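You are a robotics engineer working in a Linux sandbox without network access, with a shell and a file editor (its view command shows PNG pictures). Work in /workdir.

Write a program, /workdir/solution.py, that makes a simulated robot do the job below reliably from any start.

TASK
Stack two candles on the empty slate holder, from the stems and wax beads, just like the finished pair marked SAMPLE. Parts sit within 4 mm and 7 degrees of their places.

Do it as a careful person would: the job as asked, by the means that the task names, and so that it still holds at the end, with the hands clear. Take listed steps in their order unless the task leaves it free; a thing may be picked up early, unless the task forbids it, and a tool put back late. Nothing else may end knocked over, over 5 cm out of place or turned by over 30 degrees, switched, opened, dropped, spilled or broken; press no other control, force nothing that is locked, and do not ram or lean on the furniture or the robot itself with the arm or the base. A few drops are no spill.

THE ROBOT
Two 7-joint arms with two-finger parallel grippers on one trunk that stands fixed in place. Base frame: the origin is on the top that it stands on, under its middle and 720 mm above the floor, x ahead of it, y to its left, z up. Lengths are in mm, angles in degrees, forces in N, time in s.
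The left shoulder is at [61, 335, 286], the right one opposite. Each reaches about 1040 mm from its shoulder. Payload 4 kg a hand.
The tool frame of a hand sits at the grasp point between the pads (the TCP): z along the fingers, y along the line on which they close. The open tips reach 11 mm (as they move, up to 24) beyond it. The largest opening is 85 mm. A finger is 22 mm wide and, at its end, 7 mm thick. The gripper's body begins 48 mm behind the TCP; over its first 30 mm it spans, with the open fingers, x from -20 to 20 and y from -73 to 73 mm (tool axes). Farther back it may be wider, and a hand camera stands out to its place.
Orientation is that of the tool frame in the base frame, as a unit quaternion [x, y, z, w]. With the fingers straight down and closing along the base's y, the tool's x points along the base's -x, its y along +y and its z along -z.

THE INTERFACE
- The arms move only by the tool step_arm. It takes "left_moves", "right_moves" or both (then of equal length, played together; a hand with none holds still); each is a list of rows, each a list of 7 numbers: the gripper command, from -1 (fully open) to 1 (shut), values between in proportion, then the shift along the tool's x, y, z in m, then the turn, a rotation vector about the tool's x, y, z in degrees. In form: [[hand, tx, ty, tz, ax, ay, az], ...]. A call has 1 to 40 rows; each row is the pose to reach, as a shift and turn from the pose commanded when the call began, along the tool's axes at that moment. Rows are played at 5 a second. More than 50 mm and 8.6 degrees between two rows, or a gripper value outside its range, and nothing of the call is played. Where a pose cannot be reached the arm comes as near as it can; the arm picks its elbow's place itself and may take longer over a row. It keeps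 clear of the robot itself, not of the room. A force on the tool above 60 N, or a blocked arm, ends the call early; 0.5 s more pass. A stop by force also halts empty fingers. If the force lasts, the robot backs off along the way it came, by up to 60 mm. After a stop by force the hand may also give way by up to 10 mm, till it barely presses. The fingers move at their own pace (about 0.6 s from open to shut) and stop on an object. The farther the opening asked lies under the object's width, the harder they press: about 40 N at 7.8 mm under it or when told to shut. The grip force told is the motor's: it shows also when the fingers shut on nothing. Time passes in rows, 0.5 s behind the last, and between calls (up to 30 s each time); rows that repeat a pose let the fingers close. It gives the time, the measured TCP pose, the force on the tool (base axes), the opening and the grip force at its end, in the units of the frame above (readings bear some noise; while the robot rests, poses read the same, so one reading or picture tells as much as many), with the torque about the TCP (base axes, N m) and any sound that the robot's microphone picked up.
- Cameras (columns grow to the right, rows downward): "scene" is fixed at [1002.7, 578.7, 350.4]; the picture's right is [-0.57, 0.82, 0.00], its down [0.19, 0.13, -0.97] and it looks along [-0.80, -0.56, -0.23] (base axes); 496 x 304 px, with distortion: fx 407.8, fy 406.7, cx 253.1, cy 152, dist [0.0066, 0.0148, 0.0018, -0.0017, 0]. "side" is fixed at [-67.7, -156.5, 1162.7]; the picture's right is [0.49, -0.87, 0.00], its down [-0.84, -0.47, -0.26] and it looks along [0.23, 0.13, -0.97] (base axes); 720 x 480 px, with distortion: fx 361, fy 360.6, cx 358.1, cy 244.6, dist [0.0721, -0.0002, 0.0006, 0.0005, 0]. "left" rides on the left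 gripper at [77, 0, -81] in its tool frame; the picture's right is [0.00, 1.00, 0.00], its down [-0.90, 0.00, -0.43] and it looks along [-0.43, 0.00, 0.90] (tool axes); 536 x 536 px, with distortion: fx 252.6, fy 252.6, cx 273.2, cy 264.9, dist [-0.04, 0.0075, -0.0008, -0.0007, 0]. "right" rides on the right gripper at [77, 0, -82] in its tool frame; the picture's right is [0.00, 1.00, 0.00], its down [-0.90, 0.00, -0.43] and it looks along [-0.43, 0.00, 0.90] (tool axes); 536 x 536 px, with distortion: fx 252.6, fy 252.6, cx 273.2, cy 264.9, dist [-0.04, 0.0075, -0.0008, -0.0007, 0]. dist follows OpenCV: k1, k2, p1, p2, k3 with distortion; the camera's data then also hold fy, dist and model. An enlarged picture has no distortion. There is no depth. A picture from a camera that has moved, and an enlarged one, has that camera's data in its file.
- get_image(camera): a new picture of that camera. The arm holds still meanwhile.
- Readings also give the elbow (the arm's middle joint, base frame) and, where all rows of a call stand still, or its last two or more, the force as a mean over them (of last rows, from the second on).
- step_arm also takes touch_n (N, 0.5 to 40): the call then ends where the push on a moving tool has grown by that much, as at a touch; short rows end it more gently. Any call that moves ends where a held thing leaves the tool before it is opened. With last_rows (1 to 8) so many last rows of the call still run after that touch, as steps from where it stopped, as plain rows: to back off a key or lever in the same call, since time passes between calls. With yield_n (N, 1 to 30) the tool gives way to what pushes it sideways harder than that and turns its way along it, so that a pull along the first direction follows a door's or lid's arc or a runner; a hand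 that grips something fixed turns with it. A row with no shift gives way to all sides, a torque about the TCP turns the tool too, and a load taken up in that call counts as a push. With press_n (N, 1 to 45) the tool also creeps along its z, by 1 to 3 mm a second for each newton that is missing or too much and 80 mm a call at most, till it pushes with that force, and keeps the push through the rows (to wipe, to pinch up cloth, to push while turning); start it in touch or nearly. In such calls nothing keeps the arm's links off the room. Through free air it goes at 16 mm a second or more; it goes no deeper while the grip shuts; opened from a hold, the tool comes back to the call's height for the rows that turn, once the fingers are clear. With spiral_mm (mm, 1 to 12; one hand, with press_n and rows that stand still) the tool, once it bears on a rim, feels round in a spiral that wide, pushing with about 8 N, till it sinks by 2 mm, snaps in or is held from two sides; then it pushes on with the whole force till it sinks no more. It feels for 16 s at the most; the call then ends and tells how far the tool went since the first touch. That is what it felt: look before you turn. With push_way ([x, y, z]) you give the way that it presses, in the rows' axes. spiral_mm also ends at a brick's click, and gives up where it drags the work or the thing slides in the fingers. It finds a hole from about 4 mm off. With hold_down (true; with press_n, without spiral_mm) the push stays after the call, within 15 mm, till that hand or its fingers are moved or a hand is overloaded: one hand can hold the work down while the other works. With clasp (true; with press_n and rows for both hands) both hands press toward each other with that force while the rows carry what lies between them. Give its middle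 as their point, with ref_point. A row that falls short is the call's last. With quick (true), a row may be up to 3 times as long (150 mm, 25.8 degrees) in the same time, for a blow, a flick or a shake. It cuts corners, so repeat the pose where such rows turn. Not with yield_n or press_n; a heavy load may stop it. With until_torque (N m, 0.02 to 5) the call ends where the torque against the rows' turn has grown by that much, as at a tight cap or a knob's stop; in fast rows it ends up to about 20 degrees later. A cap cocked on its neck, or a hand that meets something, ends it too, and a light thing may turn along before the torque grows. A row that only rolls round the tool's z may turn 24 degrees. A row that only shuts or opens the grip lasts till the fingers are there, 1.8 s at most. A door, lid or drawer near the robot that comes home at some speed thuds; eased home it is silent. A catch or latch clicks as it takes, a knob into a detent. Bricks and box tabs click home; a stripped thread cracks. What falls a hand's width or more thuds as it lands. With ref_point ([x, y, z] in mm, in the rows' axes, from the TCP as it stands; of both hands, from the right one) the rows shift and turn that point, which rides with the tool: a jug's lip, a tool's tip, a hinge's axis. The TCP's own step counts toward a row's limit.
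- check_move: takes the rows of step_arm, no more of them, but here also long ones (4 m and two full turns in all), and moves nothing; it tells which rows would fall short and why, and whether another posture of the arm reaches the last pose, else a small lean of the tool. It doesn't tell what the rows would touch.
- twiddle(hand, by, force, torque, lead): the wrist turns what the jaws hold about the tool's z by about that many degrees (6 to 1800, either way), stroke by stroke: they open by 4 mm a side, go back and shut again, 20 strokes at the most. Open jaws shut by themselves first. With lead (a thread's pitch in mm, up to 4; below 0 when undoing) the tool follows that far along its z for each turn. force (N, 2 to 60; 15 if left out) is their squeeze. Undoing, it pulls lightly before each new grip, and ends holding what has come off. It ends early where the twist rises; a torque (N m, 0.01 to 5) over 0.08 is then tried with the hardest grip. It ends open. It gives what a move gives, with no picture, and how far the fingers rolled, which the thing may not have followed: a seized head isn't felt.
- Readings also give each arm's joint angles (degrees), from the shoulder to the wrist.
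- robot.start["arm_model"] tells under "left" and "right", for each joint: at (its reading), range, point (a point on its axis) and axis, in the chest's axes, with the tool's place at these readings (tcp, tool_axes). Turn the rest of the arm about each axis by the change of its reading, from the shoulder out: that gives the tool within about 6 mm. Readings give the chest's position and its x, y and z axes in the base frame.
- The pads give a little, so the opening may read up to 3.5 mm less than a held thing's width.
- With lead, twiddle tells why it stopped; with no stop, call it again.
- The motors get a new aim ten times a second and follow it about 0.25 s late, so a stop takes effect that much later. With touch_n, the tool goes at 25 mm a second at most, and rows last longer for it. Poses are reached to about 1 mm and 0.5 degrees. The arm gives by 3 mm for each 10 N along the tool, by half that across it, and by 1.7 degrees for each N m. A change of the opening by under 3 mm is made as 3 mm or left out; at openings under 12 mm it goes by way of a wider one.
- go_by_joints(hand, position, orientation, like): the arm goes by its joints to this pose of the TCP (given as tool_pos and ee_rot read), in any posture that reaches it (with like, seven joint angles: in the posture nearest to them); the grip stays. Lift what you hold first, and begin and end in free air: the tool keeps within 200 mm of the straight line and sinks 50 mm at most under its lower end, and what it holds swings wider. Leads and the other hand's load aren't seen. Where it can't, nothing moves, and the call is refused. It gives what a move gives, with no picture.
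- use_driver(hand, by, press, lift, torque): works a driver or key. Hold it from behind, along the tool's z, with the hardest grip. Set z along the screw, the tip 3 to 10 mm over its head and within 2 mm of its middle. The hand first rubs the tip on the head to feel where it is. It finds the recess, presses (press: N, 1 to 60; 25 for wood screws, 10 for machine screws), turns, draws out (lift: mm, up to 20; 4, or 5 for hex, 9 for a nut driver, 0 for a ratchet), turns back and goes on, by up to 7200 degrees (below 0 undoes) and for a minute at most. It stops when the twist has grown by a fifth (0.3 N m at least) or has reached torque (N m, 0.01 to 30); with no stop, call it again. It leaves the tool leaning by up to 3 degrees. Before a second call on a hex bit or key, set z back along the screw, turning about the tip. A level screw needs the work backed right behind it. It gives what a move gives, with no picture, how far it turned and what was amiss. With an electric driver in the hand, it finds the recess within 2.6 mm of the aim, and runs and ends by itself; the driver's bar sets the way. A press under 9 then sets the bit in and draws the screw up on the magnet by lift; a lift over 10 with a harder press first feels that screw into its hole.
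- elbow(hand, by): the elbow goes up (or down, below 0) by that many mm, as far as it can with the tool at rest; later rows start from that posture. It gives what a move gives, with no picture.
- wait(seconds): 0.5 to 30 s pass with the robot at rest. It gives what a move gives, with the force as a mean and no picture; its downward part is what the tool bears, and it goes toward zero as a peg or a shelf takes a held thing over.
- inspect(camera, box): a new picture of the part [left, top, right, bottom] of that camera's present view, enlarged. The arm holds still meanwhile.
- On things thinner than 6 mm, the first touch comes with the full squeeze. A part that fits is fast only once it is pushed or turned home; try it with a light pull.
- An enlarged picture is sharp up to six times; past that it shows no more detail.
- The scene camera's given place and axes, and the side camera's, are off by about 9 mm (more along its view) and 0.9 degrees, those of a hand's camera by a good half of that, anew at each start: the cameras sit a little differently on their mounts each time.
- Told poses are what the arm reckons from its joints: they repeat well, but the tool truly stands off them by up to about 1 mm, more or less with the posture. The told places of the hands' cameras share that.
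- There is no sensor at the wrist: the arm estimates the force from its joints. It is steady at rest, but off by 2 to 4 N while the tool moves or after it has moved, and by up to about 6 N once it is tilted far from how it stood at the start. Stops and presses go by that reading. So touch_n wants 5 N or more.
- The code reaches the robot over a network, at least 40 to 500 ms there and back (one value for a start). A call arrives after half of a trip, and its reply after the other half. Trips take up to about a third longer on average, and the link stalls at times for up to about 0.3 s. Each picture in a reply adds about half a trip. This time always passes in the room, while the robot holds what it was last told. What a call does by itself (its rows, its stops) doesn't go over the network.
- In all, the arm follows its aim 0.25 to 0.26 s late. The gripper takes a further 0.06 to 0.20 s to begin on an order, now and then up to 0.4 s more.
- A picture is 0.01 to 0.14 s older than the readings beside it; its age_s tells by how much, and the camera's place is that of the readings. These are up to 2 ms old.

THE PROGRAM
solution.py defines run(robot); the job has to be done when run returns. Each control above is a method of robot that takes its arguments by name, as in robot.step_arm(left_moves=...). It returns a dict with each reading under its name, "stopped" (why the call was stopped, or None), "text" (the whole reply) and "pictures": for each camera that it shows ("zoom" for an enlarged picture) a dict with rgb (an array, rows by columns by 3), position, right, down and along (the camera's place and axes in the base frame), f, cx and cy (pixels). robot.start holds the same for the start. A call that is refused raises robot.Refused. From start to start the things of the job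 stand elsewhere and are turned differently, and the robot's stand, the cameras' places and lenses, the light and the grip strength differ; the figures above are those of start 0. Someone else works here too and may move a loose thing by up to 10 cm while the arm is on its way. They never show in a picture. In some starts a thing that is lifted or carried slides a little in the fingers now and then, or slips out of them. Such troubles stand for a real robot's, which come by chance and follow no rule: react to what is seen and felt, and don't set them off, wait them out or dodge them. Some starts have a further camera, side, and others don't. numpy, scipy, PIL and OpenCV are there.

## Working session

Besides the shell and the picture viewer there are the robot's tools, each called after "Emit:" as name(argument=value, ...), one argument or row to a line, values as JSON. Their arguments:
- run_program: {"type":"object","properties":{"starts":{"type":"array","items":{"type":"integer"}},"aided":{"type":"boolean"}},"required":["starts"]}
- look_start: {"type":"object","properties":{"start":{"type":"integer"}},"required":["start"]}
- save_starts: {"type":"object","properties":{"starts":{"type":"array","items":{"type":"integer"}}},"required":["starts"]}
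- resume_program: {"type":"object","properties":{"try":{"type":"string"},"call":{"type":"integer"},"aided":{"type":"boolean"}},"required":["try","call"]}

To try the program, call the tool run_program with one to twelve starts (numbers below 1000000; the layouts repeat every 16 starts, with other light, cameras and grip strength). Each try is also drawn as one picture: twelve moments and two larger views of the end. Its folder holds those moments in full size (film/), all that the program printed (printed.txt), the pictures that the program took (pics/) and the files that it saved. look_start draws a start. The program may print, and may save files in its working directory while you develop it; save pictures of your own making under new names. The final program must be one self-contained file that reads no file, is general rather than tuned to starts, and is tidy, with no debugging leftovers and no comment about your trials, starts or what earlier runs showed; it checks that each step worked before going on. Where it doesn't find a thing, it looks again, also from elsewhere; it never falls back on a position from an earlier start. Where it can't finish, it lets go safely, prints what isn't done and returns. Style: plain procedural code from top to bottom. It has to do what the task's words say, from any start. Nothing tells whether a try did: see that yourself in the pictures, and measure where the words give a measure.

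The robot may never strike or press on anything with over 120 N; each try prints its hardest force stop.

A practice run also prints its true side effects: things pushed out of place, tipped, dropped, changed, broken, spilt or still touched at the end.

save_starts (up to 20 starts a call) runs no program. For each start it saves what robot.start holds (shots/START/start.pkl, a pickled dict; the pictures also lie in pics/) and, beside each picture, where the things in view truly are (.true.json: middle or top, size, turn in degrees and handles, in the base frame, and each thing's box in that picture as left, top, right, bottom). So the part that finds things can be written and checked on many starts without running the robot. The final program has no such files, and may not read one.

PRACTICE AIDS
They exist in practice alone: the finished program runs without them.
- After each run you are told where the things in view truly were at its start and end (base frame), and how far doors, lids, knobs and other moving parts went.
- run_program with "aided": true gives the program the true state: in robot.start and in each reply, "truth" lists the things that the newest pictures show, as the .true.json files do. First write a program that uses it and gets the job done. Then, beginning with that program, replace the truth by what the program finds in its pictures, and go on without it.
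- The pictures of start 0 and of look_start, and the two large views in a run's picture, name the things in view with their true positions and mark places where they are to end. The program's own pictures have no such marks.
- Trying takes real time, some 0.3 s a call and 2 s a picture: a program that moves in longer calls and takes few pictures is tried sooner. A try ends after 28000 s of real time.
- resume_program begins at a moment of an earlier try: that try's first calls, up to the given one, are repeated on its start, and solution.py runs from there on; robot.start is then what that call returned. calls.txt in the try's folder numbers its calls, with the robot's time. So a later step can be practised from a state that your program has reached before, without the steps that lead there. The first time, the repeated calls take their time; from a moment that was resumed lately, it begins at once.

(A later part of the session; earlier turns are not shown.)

```bash
cd /workdir && python3 -c "
import json,glob,pickle
for s in range(16):
    th={}
    for f in glob.glob(f'shots/{s}/pics/*.true.json'):
        for t in json.load(open(f))['things']:
            th[(t['name'],tuple(t['centre']))]=t
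    d=pickle.load(open(f'shots/{s}/start.pkl','rb'))
    print('=====',s,list(d['pictures']),d['left_tool_pos'],d['right_tool_pos'],d['chest position'], d['left_elbow'],d['right_elbow'])
    for k in sorted(th):
        t=th[k]; print('  ',t['name'],t['centre'],t['size'],t['yaw'],t['tilt'],t['foot_top_z'],{a:b for a,b in t.items() if a not in('name','centre','size','yaw','tilt','foot_top_z','box')} or '')
"
```

```text
===== 0 ['scene', 'right', 'left', 'side'] [517.7, 449.1, 275.1] [367.3, -82.4, 335.6] [-0.0, -0.0, 285.7] [247.9, 307.1, 662.1] [143.9, -298.1, 697.1]
   blue wax bead [430.0, 199.0, 8.0] [50.0, 50.0, 16.0] -72.0 0 [0.0, 16.0] 
   brown wax bead [318.0, 30.0, 19.0] [38.0, 38.0, 26.0] -109.0 0 [6.0, 32.0] 
   green wax bead [118.0, 114.0, 11.0] [33.0, 33.0, 22.0] 31.0 0 [0.0, 22.0] 
   orange wax bead [211.0, 218.0, 11.0] [33.0, 33.0, 22.0] -169.0 0 [0.0, 22.0] 
   pink wax bead [-165.0, -430.0, 14.0] [36.0, 36.0, 28.0] -139.0 0 [0.0, 28.0] 
   purple wax bead [-139.0, -334.0, 16.0] [45.0, 45.0, 20.0] 138.0 0 [6.0, 26.0] 
   red wax bead [-37.0, -388.0, 13.0] [38.0, 38.0, 26.0] 37.0 0 [0.0, 26.0] 
   right bead board [276.0, 92.0, 15.0] [235.0, 155.0, 30.0] 45.0 0 [0.0, 30.0] 
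   slate holder [121.0, -109.0, 17.0] [200.0, 85.0, 34.0] -163.0 0 [0.0, 34.0] 
   teal wax bead [-243.0, -296.0, 14.0] [36.0, 36.0, 28.0] 50.0 0 [0.0, 28.0] 
   wax stem [-180.0, -304.0, 79.0] [10.0, 10.0, 146.0] 135.0 0 [6.0, 152.0] 
   wax stem [304.0, 180.0, 79.0] [10.0, 10.0, 146.0] 135.0 0 [6.0, 152.0] 
   white wax bead [239.0, 109.0, 14.0] [50.0, 50.0, 16.0] 54.0 0 [6.0, 22.0] 
   yellow wax bead [-89.0, -167.0, 16.0] [45.0, 45.0, 20.0] -162.0 0 [6.0, 26.0] 
===== 1 ['scene', 'right', 'left', 'side'] [521.5, 347.9, 253.2] [447.9, -104.8, 257.0] [0.1, -0.2, 285.9] [246.0, 221.1, 647.1] [231.1, -309.0, 670.0]
   blue wax bead [441.0, 171.0, 8.0] [50.0, 50.0, 16.0] -65.0 0 [0.0, 16.0] 
   brown wax bead [305.0, 62.0, 19.0] [38.0, 38.0, 26.0] 135.0 0 [6.0, 32.0] 
   green wax bead [118.0, 31.0, 11.0] [33.0, 33.0, 22.0] 98.0 0 [0.0, 22.0] 
   orange wax bead [223.0, 218.0, 11.0] [33.0, 33.0, 22.0] -96.0 0 [0.0, 22.0] 
   pink wax bead [-91.0, -475.0, 14.0] [36.0, 36.0, 28.0] 125.0 0 [0.0, 28.0] 
   purple wax bead [-18.0, -238.0, 16.0] [45.0, 45.0, 20.0] -51.0 0 [6.0, 26.0] 
   red wax bead [-156.0, -355.0, 19.0] [38.0, 38.0, 26.0] -132.0 0 [6.0, 32.0] 
   right bead board [276.0, 92.0, 15.0] [235.0, 155.0, 30.0] 45.0 0 [0.0, 30.0] 
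   slate holder [117.0, -155.0, 17.0] [200.0, 85.0, 34.0] -11.0 0 [0.0, 34.0] 
   teal wax bead [-140.0, -226.0, 20.0] [36.0, 36.0, 28.0] 16.0 0 [6.0, 34.0] 
   wax stem [-180.0, -304.0, 79.0] [10.0, 10.0, 146.0] 135.0 0 [6.0, 152.0] 
   wax stem [304.0, 180.0, 79.0] [10.0, 10.0, 146.0] 135.0 0 [6.0, 152.0] 
   white wax bead [252.0, -49.0, 13.0] [50.0, 50.0, 16.0] -175.0 13 [-3.0, 28.0] 
   yellow wax bead [-94.0, -170.0, 16.0] [45.0, 45.0, 20.0] -98.0 0 [6.0, 26.0] 
===== 2 ['scene', 'right', 'left', 'side'] [446.9, 308.0, 261.7] [373.3, -45.6, 343.0] [-0.1, 0.2, 285.8] [203.1, 491.1, 647.2] [154.9, -268.0, 691.0]
   blue wax bead [399.0, 216.0, 8.0] [50.0, 50.0, 16.0] 28.0 0 [0.0, 16.0] 
   brown wax bead [339.0, 29.0, 17.0] [38.0, 38.0, 26.0] -171.0 13 [-2.0, 35.0] 
   green wax bead [194.0, 117.0, 17.0] [33.0, 33.0, 22.0] -50.0 0 [6.0, 28.0] 
   orange wax bead [217.0, 182.0, 11.0] [33.0, 33.0, 22.0] 100.0 0 [0.0, 22.0] 
   pink wax bead [-177.0, -421.0, 14.0] [36.0, 36.0, 28.0] -31.0 0 [0.0, 28.0] 
   purple wax bead [-12.0, -264.0, 16.0] [45.0, 45.0, 20.0] -50.0 0 [6.0, 26.0] 
   red wax bead [-55.0, -367.0, 16.0] [38.0, 38.0, 26.0] -71.0 12 [-2.0, 34.0] 
   right bead board [276.0, 92.0, 15.0] [235.0, 155.0, 30.0] 45.0 0 [0.0, 30.0] 
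   slate holder [131.0, -136.0, 17.0] [200.0, 85.0, 34.0] 18.0 0 [0.0, 34.0] 
   teal wax bead [-248.0, -225.0, 14.0] [36.0, 36.0, 28.0] -162.0 0 [0.0, 28.0] 
   wax stem [-180.0, -304.0, 79.0] [10.0, 10.0, 146.0] 135.0 0 [6.0, 152.0] 
   wax stem [304.0, 180.0, 79.0] [10.0, 10.0, 146.0] 135.0 0 [6.0, 152.0] 
   white wax bead [241.0, 26.0, 14.0] [50.0, 50.0, 16.0] 132.0 0 [6.0, 22.0] 
   yellow wax bead [-67.0, -161.0, 16.0] [45.0, 45.0, 20.0] -172.0 0 [6.0, 26.0] 
===== 3 ['scene', 'right', 'left', 'side'] [466.8, 278.7, 309.7] [448.4, -101.6, 256.6] [0.1, -0.1, 285.8] [284.0, 532.1, 579.0] [231.0, -304.1, 668.9]
   blue wax bead [457.0, 105.0, 8.0] [50.0, 50.0, 16.0] 9.0 0 [0.0, 16.0] 
   brown wax bead [255.0, 71.0, 19.0] [38.0, 38.0, 26.0] -141.0 0 [6.0, 32.0] 
   green wax bead [170.0, 174.0, 11.0] [33.0, 33.0, 22.0] -145.0 0 [0.0, 22.0] 
   orange wax bead [214.0, 130.0, 17.0] [33.0, 33.0, 22.0] 167.0 0 [6.0, 28.0] 
   pink wax bead [-45.0, -360.0, 16.0] [36.0, 36.0, 28.0] 140.0 8 [-1.0, 32.0] 
   purple wax bead [12.0, -230.0, 16.0] [45.0, 45.0, 20.0] 98.0 0 [6.0, 26.0] 
   red wax bead [-134.0, -471.0, 13.0] [38.0, 38.0, 26.0] -25.0 0 [0.0, 26.0] 
   right bead board [276.0, 92.0, 15.0] [235.0, 155.0, 30.0] 45.0 0 [0.0, 30.0] 
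   slate holder [91.0, -90.0, 17.0] [200.0, 85.0, 34.0] 61.0 0 [0.0, 34.0] 
   teal wax bead [-163.0, -182.0, 14.0] [36.0, 36.0, 28.0] 100.0 0 [0.0, 28.0] 
   wax stem [-180.0, -304.0, 79.0] [10.0, 10.0, 146.0] 135.0 0 [6.0, 152.0] 
   wax stem [304.0, 180.0, 79.0] [10.0, 10.0, 146.0] 135.0 0 [6.0, 152.0] 
   white wax bead [287.0, -20.0, 12.0] [50.0, 50.0, 16.0] -15.0 12 [-3.0, 27.0] 
   yellow wax bead [-69.0, -161.0, 16.0] [45.0, 45.0, 20.0] -43.0 0 [6.0, 26.0] 
===== 4 ['scene', 'right', 'left', 'side'] [365.3, 509.7, 344.2] [372.2, 53.1, 319.4] [0.1, -0.1, 285.7] [106.1, 339.9, 703.9] [177.1, -191.9, 666.1]
   blue wax bead [476.0, 237.0, 8.0] [50.0, 50.0, 16.0] 23.0 0 [0.0, 16.0] 
   brown wax bead [406.0, 289.0, 15.0] [38.0, 38.0, 26.0] -32.0 8 [-1.0, 32.0] 
   green wax bead [278.0, 279.0, 11.0] [33.0, 33.0, 22.0] 68.0 0 [0.0, 22.0] 
   orange wax bead [210.0, 147.0, 17.0] [33.0, 33.0, 22.0] -100.0 0 [6.0, 28.0] 
   pink wax bead [-13.0, -229.0, 20.0] [36.0, 36.0, 28.0] 178.0 0 [6.0, 34.0] 
   purple wax bead [94.0, -211.0, 14.0] [45.0, 45.0, 20.0] 129.0 18 [-3.0, 31.0] 
   red wax bead [-72.0, -318.0, 19.0] [38.0, 38.0, 26.0] 118.0 0 [6.0, 32.0] 
   right bead board [337.0, 161.0, 15.0] [235.0, 155.0, 30.0] 43.0 0 [0.0, 30.0] 
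   slate holder [184.0, -42.0, 17.0] [200.0, 85.0, 34.0] 46.0 0 [0.0, 34.0] 
   teal wax bead [-190.0, -205.0, 14.0] [36.0, 36.0, 28.0] -34.0 0 [0.0, 28.0] 
   wax stem [-109.0, -233.0, 79.0] [10.0, 10.0, 146.0] 135.0 0 [6.0, 152.0] 
   wax stem [368.0, 248.0, 79.0] [10.0, 10.0, 146.0] 133.0 0 [6.0, 152.0] 
   white wax bead [319.0, 31.0, 13.0] [50.0, 50.0, 16.0] -65.0 15 [-3.0, 29.0] 
   yellow wax bead [33.0, -97.0, 16.0] [45.0, 45.0, 20.0] 141.0 0 [6.0, 26.0] 
===== 5 ['scene', 'right', 'left', 'side'] [494.5, 351.9, 245.8] [537.1, -82.4, 293.7] [-0.2, 0.0, 285.8] [215.0, 268.7, 672.0] [294.0, -280.9, 632.1]
   blue wax bead [355.0, 159.0, 14.0] [50.0, 50.0, 16.0] -37.0 0 [6.0, 22.0] 
   brown wax bead [302.0, 38.0, 19.0] [38.0, 38.0, 26.0] -41.0 0 [6.0, 32.0] 
   green wax bead [112.0, 97.0, 11.0] [33.0, 33.0, 22.0] 108.0 0 [0.0, 22.0] 
   orange wax bead [154.0, 148.0, 11.0] [33.0, 33.0, 22.0] 161.0 0 [0.0, 22.0] 
   pink wax bead [-62.0, -409.0, 14.0] [36.0, 36.0, 28.0] -71.0 0 [0.0, 28.0] 
   purple wax bead [-56.0, -136.0, 14.0] [45.0, 45.0, 20.0] 37.0 20 [-5.0, 33.0] 
   red wax bead [-158.0, -373.0, 19.0] [38.0, 38.0, 26.0] -35.0 0 [6.0, 32.0] 
   right bead board [287.0, 87.0, 15.0] [235.0, 155.0, 30.0] 50.0 0 [0.0, 30.0] 
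   slate holder [104.0, -115.0, 17.0] [200.0, 85.0, 34.0] 49.0 0 [0.0, 34.0] 
   teal wax bead [-223.0, -197.0, 14.0] [36.0, 36.0, 28.0] 27.0 0 [0.0, 28.0] 
   wax stem [-180.0, -304.0, 79.0] [10.0, 10.0, 146.0] 135.0 0 [6.0, 152.0] 
   wax stem [307.0, 177.0, 79.0] [10.0, 10.0, 146.0] 140.0 0 [6.0, 152.0] 
   white wax bead [247.0, -26.0, 14.0] [50.0, 50.0, 16.0] 110.0 0 [6.0, 22.0] 
   yellow wax bead [-75.0, -221.0, 16.0] [45.0, 45.0, 20.0] -175.0 0 [6.0, 26.0] 
===== 6 ['scene', 'right', 'left', 'side'] [388.9, 245.8, 348.4] [444.0, -117.7, 264.3] [0.1, 0.0, 285.8] [201.0, 498.9, 644.9] [226.0, -321.0, 672.0]
   blue wax bead [417.0, 199.0, 8.0] [50.0, 50.0, 16.0] 177.0 0 [0.0, 16.0] 
   brown wax bead [287.0, 79.0, 19.0] [38.0, 38.0, 26.0] -87.0 0 [6.0, 32.0] 
   green wax bead [146.0, 54.0, 17.0] [33.0, 33.0, 22.0] 20.0 0 [6.0, 28.0] 
   orange wax bead [187.0, 160.0, 11.0] [33.0, 33.0, 22.0] -75.0 0 [0.0, 22.0] 
   pink wax bead [-127.0, -478.0, 14.0] [36.0, 36.0, 28.0] 97.0 0 [0.0, 28.0] 
   purple wax bead [-4.0, -247.0, 16.0] [45.0, 45.0, 20.0] 135.0 0 [6.0, 26.0] 
   red wax bead [-102.0, -418.0, 16.0] [38.0, 38.0, 26.0] -133.0 11 [0.0, 33.0] 
   right bead board [269.0, 78.0, 15.0] [235.0, 155.0, 30.0] 46.0 0 [0.0, 30.0] 
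   slate holder [132.0, -136.0, 17.0] [200.0, 85.0, 34.0] 36.0 0 [0.0, 34.0] 
   teal wax bead [-273.0, -316.0, 14.0] [36.0, 36.0, 28.0] 113.0 0 [0.0, 28.0] 
   wax stem [-180.0, -304.0, 79.0] [10.0, 10.0, 146.0] 135.0 0 [6.0, 152.0] 
   wax stem [295.0, 166.0, 79.0] [10.0, 10.0, 146.0] 136.0 0 [6.0, 152.0] 
   white wax bead [258.0, -43.0, 14.0] [50.0, 50.0, 16.0] 66.0 0 [6.0, 22.0] 
   yellow wax bead [-69.0, -214.0, 16.0] [45.0, 45.0, 20.0] -83.0 0 [6.0, 26.0] 
===== 7 ['scene', 'right', 'left', 'side'] [440.1, 318.3, 265.1] [452.6, -80.5, 286.8] [0.1, -0.1, 285.8] [195.9, 503.9, 644.0] [230.1, -290.0, 668.9]
   blue wax bead [382.0, 224.0, 8.0] [50.0, 50.0, 16.0] 59.0 0 [0.0, 16.0] 
   brown wax bead [324.0, 52.0, 19.0] [38.0, 38.0, 26.0] -89.0 0 [6.0, 32.0] 
   green wax bead [138.0, 79.0, 15.0] [33.0, 33.0, 22.0] 111.0 20 [-2.0, 33.0] 
   orange wax bead [178.0, 125.0, 14.0] [33.0, 33.0, 22.0] -119.0 15 [-2.0, 30.0] 
   pink wax bead [-83.0, -341.0, 20.0] [36.0, 36.0, 28.0] 75.0 0 [6.0, 34.0] 
   purple wax bead [-4.0, -247.0, 16.0] [45.0, 45.0, 20.0] 135.0 0 [6.0, 26.0] 
   red wax bead [-199.0, -411.0, 13.0] [38.0, 38.0, 26.0] -135.0 0 [0.0, 26.0] 
   right bead board [263.0, 83.0, 15.0] [235.0, 155.0, 30.0] 44.0 0 [0.0, 30.0] 
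   slate holder [129.0, -143.0, 17.0] [200.0, 85.0, 34.0] 46.0 0 [0.0, 34.0] 
   teal wax bead [-226.0, -206.0, 14.0] [36.0, 36.0, 28.0] 56.0 0 [0.0, 28.0] 
   wax stem [-180.0, -304.0, 79.0] [10.0, 10.0, 146.0] 135.0 0 [6.0, 152.0] 
   wax stem [293.0, 170.0, 79.0] [10.0, 10.0, 146.0] 134.0 0 [6.0, 152.0] 
   white wax bead [236.0, -23.0, 14.0] [50.0, 50.0, 16.0] 160.0 0 [6.0, 22.0] 
   yellow wax bead [-67.0, -158.0, 16.0] [45.0, 45.0, 20.0] -52.0 0 [6.0, 26.0] 
===== 8 ['scene', 'right', 'left', 'side'] [410.5, 356.8, 298.9] [457.8, -50.5, 267.5] [-0.1, -0.2, 285.7] [139.0, 510.1, 657.9] [230.0, -249.9, 663.0]
   blue wax bead [543.0, 205.0, 8.0] [50.0, 50.0, 16.0] -134.0 0 [0.0, 16.0] 
   brown wax bead [414.0, 273.0, 17.0] [38.0, 38.0, 26.0] -53.0 15 [-1.0, 36.0] 
   green wax bead [192.0, 90.0, 11.0] [33.0, 33.0, 22.0] -127.0 0 [0.0, 22.0] 
   orange wax bead [204.0, 214.0, 11.0] [33.0, 33.0, 22.0] 57.0 0 [0.0, 22.0] 
   pink wax bead [-5.0, -207.0, 20.0] [36.0, 36.0, 28.0] -130.0 0 [6.0, 34.0] 
   purple wax bead [73.0, -193.0, 16.0] [45.0, 45.0, 20.0] -93.0 0 [6.0, 26.0] 
   red wax bead [-103.0, -361.0, 13.0] [38.0, 38.0, 26.0] 70.0 0 [0.0, 26.0] 
   right bead board [346.0, 163.0, 15.0] [235.0, 155.0, 30.0] 45.0 0 [0.0, 30.0] 
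   slate holder [190.0, -47.0, 17.0] [200.0, 85.0, 34.0] -145.0 0 [0.0, 34.0] 
   teal wax bead [-81.0, -201.0, 20.0] [36.0, 36.0, 28.0] -152.0 0 [6.0, 34.0] 
   wax stem [-109.0, -233.0, 79.0] [10.0, 10.0, 146.0] 135.0 0 [6.0, 152.0] 
   wax stem [375.0, 250.0, 79.0] [10.0, 10.0, 146.0] 135.0 0 [6.0, 152.0] 
   white wax bead [382.0, 140.0, 14.0] [50.0, 50.0, 16.0] 179.0 0 [6.0, 22.0] 
   yellow wax bead [-133.0, -279.0, 13.0] [45.0, 45.0, 20.0] -122.0 14 [-3.0, 29.0] 
===== 9 ['scene', 'right', 'left', 'side'] [479.1, 510.1, 339.4] [456.5, -56.5, 268.2] [0.1, -0.1, 285.8] [240.1, 306.0, 664.9] [241.0, -270.0, 660.9]
   blue wax bead [415.0, 191.0, 14.0] [50.0, 50.0, 16.0] -71.0 0 [6.0, 22.0] 
   brown wax bead [271.0, 90.0, 19.0] [38.0, 38.0, 26.0] -105.0 0 [6.0, 32.0] 
   green wax bead [249.0, 238.0, 11.0] [33.0, 33.0, 22.0] 7.0 0 [0.0, 22.0] 
   orange wax bead [181.0, 174.0, 11.0] [33.0, 33.0, 22.0] 165.0 0 [0.0, 22.0] 
   pink wax bead [-68.0, -375.0, 14.0] [36.0, 36.0, 28.0] 90.0 0 [0.0, 28.0] 
   purple wax bead [66.0, -177.0, 16.0] [45.0, 45.0, 20.0] 135.0 0 [6.0, 26.0] 
   red wax bead [-9.0, -234.0, 19.0] [38.0, 38.0, 26.0] 112.0 0 [6.0, 32.0] 
   right bead board [329.0, 118.0, 15.0] [235.0, 155.0, 30.0] 54.0 0 [0.0, 30.0] 
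   slate holder [166.0, -84.0, 17.0] [200.0, 85.0, 34.0] -67.0 0 [0.0, 34.0] 
   teal wax bead [-176.0, -199.0, 14.0] [36.0, 36.0, 28.0] 112.0 0 [0.0, 28.0] 
   wax stem [-109.0, -233.0, 79.0] [10.0, 10.0, 146.0] 135.0 0 [6.0, 152.0] 
   wax stem [344.0, 209.0, 79.0] [10.0, 10.0, 146.0] 144.0 0 [6.0, 152.0] 
   white wax bead [328.0, 43.0, 14.0] [50.0, 50.0, 16.0] -126.0 0 [6.0, 22.0] 
   yellow wax bead [-25.0, -109.0, 16.0] [45.0, 45.0, 20.0] -147.0 0 [6.0, 26.0] 
===== 10 ['scene', 'right', 'left', 'side'] [448.5, 604.1, 269.0] [374.2, 39.5, 322.4] [0.1, 0.1, 285.7] [230.1, 394.9, 664.9] [175.1, -201.0, 669.0]
   blue wax bead [466.0, 292.0, 8.0] [50.0, 50.0, 16.0] -112.0 0 [0.0, 16.0] 
   brown wax bead [412.0, 116.0, 19.0] [38.0, 38.0, 26.0] 48.0 0 [6.0, 32.0] 
   green wax bead [216.0, 244.0, 11.0] [33.0, 33.0, 22.0] -114.0 0 [0.0, 22.0] 
   orange wax bead [187.0, 146.0, 11.0] [33.0, 33.0, 22.0] 52.0 0 [0.0, 22.0] 
   pink wax bead [-104.0, -353.0, 14.0] [36.0, 36.0, 28.0] 60.0 0 [0.0, 28.0] 
   purple wax bead [131.0, -186.0, 12.0] [45.0, 45.0, 20.0] -51.0 9 [-2.0, 26.0] 
   red wax bead [-13.0, -272.0, 19.0] [38.0, 38.0, 26.0] 133.0 0 [6.0, 32.0] 
   right bead board [353.0, 163.0, 15.0] [235.0, 155.0, 30.0] 43.0 0 [0.0, 30.0] 
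   slate holder [183.0, -11.0, 17.0] [200.0, 85.0, 34.0] 51.0 0 [0.0, 34.0] 
   teal wax bead [-155.0, -205.0, 14.0] [36.0, 36.0, 28.0] 21.0 0 [0.0, 28.0] 
   wax stem [-109.0, -233.0, 79.0] [10.0, 10.0, 146.0] 135.0 0 [6.0, 152.0] 
   wax stem [383.0, 250.0, 79.0] [10.0, 10.0, 146.0] 133.0 0 [6.0, 152.0] 
   white wax bead [342.0, 55.0, 14.0] [50.0, 50.0, 16.0] -157.0 0 [6.0, 22.0] 
   yellow wax bead [47.0, -117.0, 16.0] [45.0, 45.0, 20.0] 151.0 0 [6.0, 26.0] 
===== 11 ['scene', 'right', 'left', 'side'] [403.8, 219.2, 292.6] [441.7, -128.1, 263.8] [-0.0, 0.0, 285.8] [138.9, 358.0, 697.9] [220.9, -329.0, 673.9]
   blue wax bead [467.0, 161.0, 8.0] [50.0, 50.0, 16.0] 66.0 0 [0.0, 16.0] 
   brown wax bead [238.0, 10.0, 19.0] [38.0, 38.0, 26.0] -44.0 0 [6.0, 32.0] 
   green wax bead [113.0, 128.0, 11.0] [33.0, 33.0, 22.0] 130.0 0 [0.0, 22.0] 
   orange wax bead [96.0, 50.0, 11.0] [33.0, 33.0, 22.0] -36.0 0 [0.0, 22.0] 
   pink wax bead [-30.0, -270.0, 20.0] [36.0, 36.0, 28.0] 66.0 0 [6.0, 34.0] 
   purple wax bead [-122.0, -283.0, 16.0] [45.0, 45.0, 20.0] 42.0 0 [6.0, 26.0] 
   red wax bead [-6.0, -389.0, 13.0] [38.0, 38.0, 26.0] 1.0 0 [0.0, 26.0] 
   right bead board [276.0, 92.0, 15.0] [235.0, 155.0, 30.0] 45.0 0 [0.0, 30.0] 
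   slate holder [159.0, -116.0, 17.0] [200.0, 85.0, 34.0] -64.0 0 [0.0, 34.0] 
   teal wax bead [-283.0, -325.0, 14.0] [36.0, 36.0, 28.0] 8.0 0 [0.0, 28.0] 
   wax stem [-180.0, -304.0, 79.0] [10.0, 10.0, 146.0] 135.0 0 [6.0, 152.0] 
   wax stem [304.0, 180.0, 79.0] [10.0, 10.0, 146.0] 135.0 0 [6.0, 152.0] 
   white wax bead [269.0, 132.0, 14.0] [50.0, 50.0, 16.0] 68.0 0 [6.0, 22.0] 
   yellow wax bead [-93.0, -179.0, 16.0] [45.0, 45.0, 20.0] 68.0 0 [6.0, 26.0] 
===== 12 ['scene', 'right', 'left', 'side'] [434.6, 151.4, 242.3] [489.7, -236.6, 296.0] [-0.2, 0.0, 286.0] [220.0, 345.2, 674.9] [248.1, -433.1, 648.0]
   blue wax bead [322.0, 81.0, 14.0] [50.0, 50.0, 16.0] -16.0 0 [6.0, 22.0] 
   brown wax bead [199.0, -51.0, 19.0] [38.0, 38.0, 26.0] -32.0 0 [6.0, 32.0] 
   green wax bead [160.0, 143.0, 11.0] [33.0, 33.0, 22.0] -163.0 0 [0.0, 22.0] 
   orange wax bead [78.0, 106.0, 11.0] [33.0, 33.0, 22.0] -46.0 0 [0.0, 22.0] 
   pink wax bead [-208.0, -546.0, 14.0] [36.0, 36.0, 28.0] -26.0 0 [0.0, 28.0] 
   purple wax bead [-75.0, -318.0, 16.0] [45.0, 45.0, 20.0] 135.0 0 [6.0, 26.0] 
   red wax bead [-165.0, -399.0, 19.0] [38.0, 38.0, 26.0] -44.0 0 [6.0, 32.0] 
   right bead board [234.0, 22.0, 15.0] [235.0, 155.0, 30.0] 47.0 0 [0.0, 30.0] 
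   slate holder [36.0, -158.0, 17.0] [200.0, 85.0, 34.0] -128.0 0 [0.0, 34.0] 
   teal wax bead [-317.0, -410.0, 14.0] [36.0, 36.0, 28.0] 38.0 0 [0.0, 28.0] 
   wax stem [-250.0, -375.0, 79.0] [10.0, 10.0, 146.0] 135.0 0 [6.0, 152.0] 
   wax stem [258.0, 111.0, 79.0] [10.0, 10.0, 146.0] 137.0 0 [6.0, 152.0] 
   white wax bead [153.0, -9.0, 14.0] [50.0, 50.0, 16.0] 49.0 0 [6.0, 22.0] 
   yellow wax bead [-180.0, -235.0, 13.0] [45.0, 45.0, 20.0] -99.0 14 [-4.0, 30.0] 
===== 13 ['scene', 'right', 'left', 'side'] [433.9, 327.4, 312.8] [453.5, -77.0, 329.8] [-0.2, 0.2, 285.8] [234.9, 86.9, 581.1] [215.1, -279.2, 673.9]
   blue wax bead [479.0, 118.0, 8.0] [50.0, 50.0, 16.0] 71.0 0 [0.0, 16.0] 
   brown wax bead [308.0, 42.0, 19.0] [38.0, 38.0, 26.0] -50.0 0 [6.0, 32.0] 
   green wax bead [147.0, 87.0, 15.0] [33.0, 33.0, 22.0] -76.0 15 [-2.0, 31.0] 
   orange wax bead [226.0, 192.0, 11.0] [33.0, 33.0, 22.0] -103.0 0 [0.0, 22.0] 
   pink wax bead [-201.0, -410.0, 14.0] [36.0, 36.0, 28.0] 2.0 0 [0.0, 28.0] 
   purple wax bead [-4.0, -200.0, 16.0] [45.0, 45.0, 20.0] -103.0 0 [6.0, 26.0] 
   red wax bead [-126.0, -465.0, 13.0] [38.0, 38.0, 26.0] 31.0 0 [0.0, 26.0] 
   right bead board [276.0, 92.0, 15.0] [235.0, 155.0, 30.0] 45.0 0 [0.0, 30.0] 
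   slate holder [132.0, -100.0, 17.0] [200.0, 85.0, 34.0] 93.0 0 [0.0, 34.0] 
   teal wax bead [-232.0, -200.0, 14.0] [36.0, 36.0, 28.0] -6.0 0 [0.0, 28.0] 
   wax stem [-180.0, -304.0, 79.0] [10.0, 10.0, 146.0] 135.0 0 [6.0, 152.0] 
   wax stem [304.0, 180.0, 79.0] [10.0, 10.0, 146.0] 135.0 0 [6.0, 152.0] 
   white wax bead [246.0, 96.0, 14.0] [50.0, 50.0, 16.0] 50.0 0 [6.0, 22.0] 
   yellow wax bead [-80.0, -135.0, 13.0] [45.0, 45.0, 20.0] -139.0 14 [-3.0, 29.0] 
===== 14 ['scene', 'right', 'left', 'side'] [429.9, 162.5, 298.7] [455.1, -297.1, 322.4] [0.1, 0.0, 285.7] [199.9, 366.0, 681.1] [211.9, -496.1, 641.0]
   blue wax bead [377.0, 45.0, 8.0] [50.0, 50.0, 16.0] -106.0 0 [0.0, 16.0] 
   brown wax bead [228.0, 28.0, 19.0] [38.0, 38.0, 26.0] 167.0 0 [6.0, 32.0] 
   green wax bead [157.0, 103.0, 14.0] [33.0, 33.0, 22.0] -49.0 13 [-1.0, 29.0] 
   orange wax bead [96.0, 86.0, 11.0] [33.0, 33.0, 22.0] -25.0 0 [0.0, 22.0] 
   pink wax bead [-84.0, -462.0, 14.0] [36.0, 36.0, 28.0] -179.0 0 [0.0, 28.0] 
   purple wax bead [-74.0, -353.0, 16.0] [45.0, 45.0, 20.0] -82.0 0 [6.0, 26.0] 
   red wax bead [-248.0, -493.0, 13.0] [38.0, 38.0, 26.0] -61.0 0 [0.0, 26.0] 
   right bead board [205.0, 21.0, 15.0] [235.0, 155.0, 30.0] 45.0 0 [0.0, 30.0] 
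   slate holder [28.0, -176.0, 17.0] [200.0, 85.0, 34.0] 41.0 0 [0.0, 34.0] 
   teal wax bead [-308.0, -295.0, 14.0] [36.0, 36.0, 28.0] -100.0 0 [0.0, 28.0] 
   wax stem [-250.0, -375.0, 79.0] [10.0, 10.0, 146.0] 135.0 0 [6.0, 152.0] 
   wax stem [233.0, 109.0, 79.0] [10.0, 10.0, 146.0] 135.0 0 [6.0, 152.0] 
   white wax bead [189.0, -119.0, 12.0] [50.0, 50.0, 16.0] 83.0 12 [-3.0, 27.0] 
   yellow wax bead [-162.0, -221.0, 13.0] [45.0, 45.0, 20.0] -69.0 17 [-5.0, 31.0] 
===== 15 ['scene', 'right', 'left', 'side'] [402.1, 222.5, 316.8] [451.2, -90.7, 247.8] [0.1, 0.1, 285.8] [119.9, 336.9, 702.0] [232.9, -290.0, 667.1]
   blue wax bead [397.0, 55.0, 8.0] [50.0, 50.0, 16.0] 77.0 0 [0.0, 16.0] 
   brown wax bead [291.0, 95.0, 19.0] [38.0, 38.0, 26.0] 42.0 0 [6.0, 32.0] 
   green wax bead [193.0, 134.0, 17.0] [33.0, 33.0, 22.0] -118.0 0 [6.0, 28.0] 
   orange wax bead [103.0, 37.0, 11.0] [33.0, 33.0, 22.0] 134.0 0 [0.0, 22.0] 
   pink wax bead [-86.0, -483.0, 14.0] [36.0, 36.0, 28.0] 2.0 0 [0.0, 28.0] 
   purple wax bead [10.0, -219.0, 16.0] [45.0, 45.0, 20.0] 135.0 0 [6.0, 26.0] 
   red wax bead [-152.0, -421.0, 13.0] [38.0, 38.0, 26.0] 49.0 0 [0.0, 26.0] 
   right bead board [281.0, 127.0, 15.0] [235.0, 155.0, 30.0] 46.0 0 [0.0, 30.0] 
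   slate holder [127.0, -95.0, 17.0] [200.0, 85.0, 34.0] 47.0 0 [0.0, 34.0] 
   teal wax bead [-191.0, -201.0, 14.0] [36.0, 36.0, 28.0] -157.0 0 [0.0, 28.0] 
   wax stem [-180.0, -304.0, 79.0] [10.0, 10.0, 146.0] 135.0 0 [6.0, 152.0] 
   wax stem [308.0, 215.0, 79.0] [10.0, 10.0, 146.0] 136.0 0 [6.0, 152.0] 
   white wax bead [254.0, 39.0, 14.0] [50.0, 50.0, 16.0] 136.0 0 [6.0, 22.0] 
   yellow wax bead [-91.0, -150.0, 13.0] [45.0, 45.0, 20.0] -35.0 16 [-3.0, 30.0] 
```

```bash
cd /workdir && mkdir -p v && python3 -c "
import cv2,numpy as np
for cam,sz in (('side',(600,400)),('scene',(496,304))):
  for h in range(2):
    ims=[cv2.resize(cv2.imread(f'shots/{s}/pics/000_{cam}.png'),sz) for s in range(h*8,h*8+8)]
    for i,im in enumerate(ims): cv2.putText(im,str(h*8+i),(5,25),0,0.9,(0,255,255),2)
    ims.append(ims[0]*0)
    cv2.imwrite(f'v/{cam}{h}.png',np.vstack([np.hstack(ims[i*3:i*3+3]) for i in range(3)]))
"
```

```text
(no output)
```

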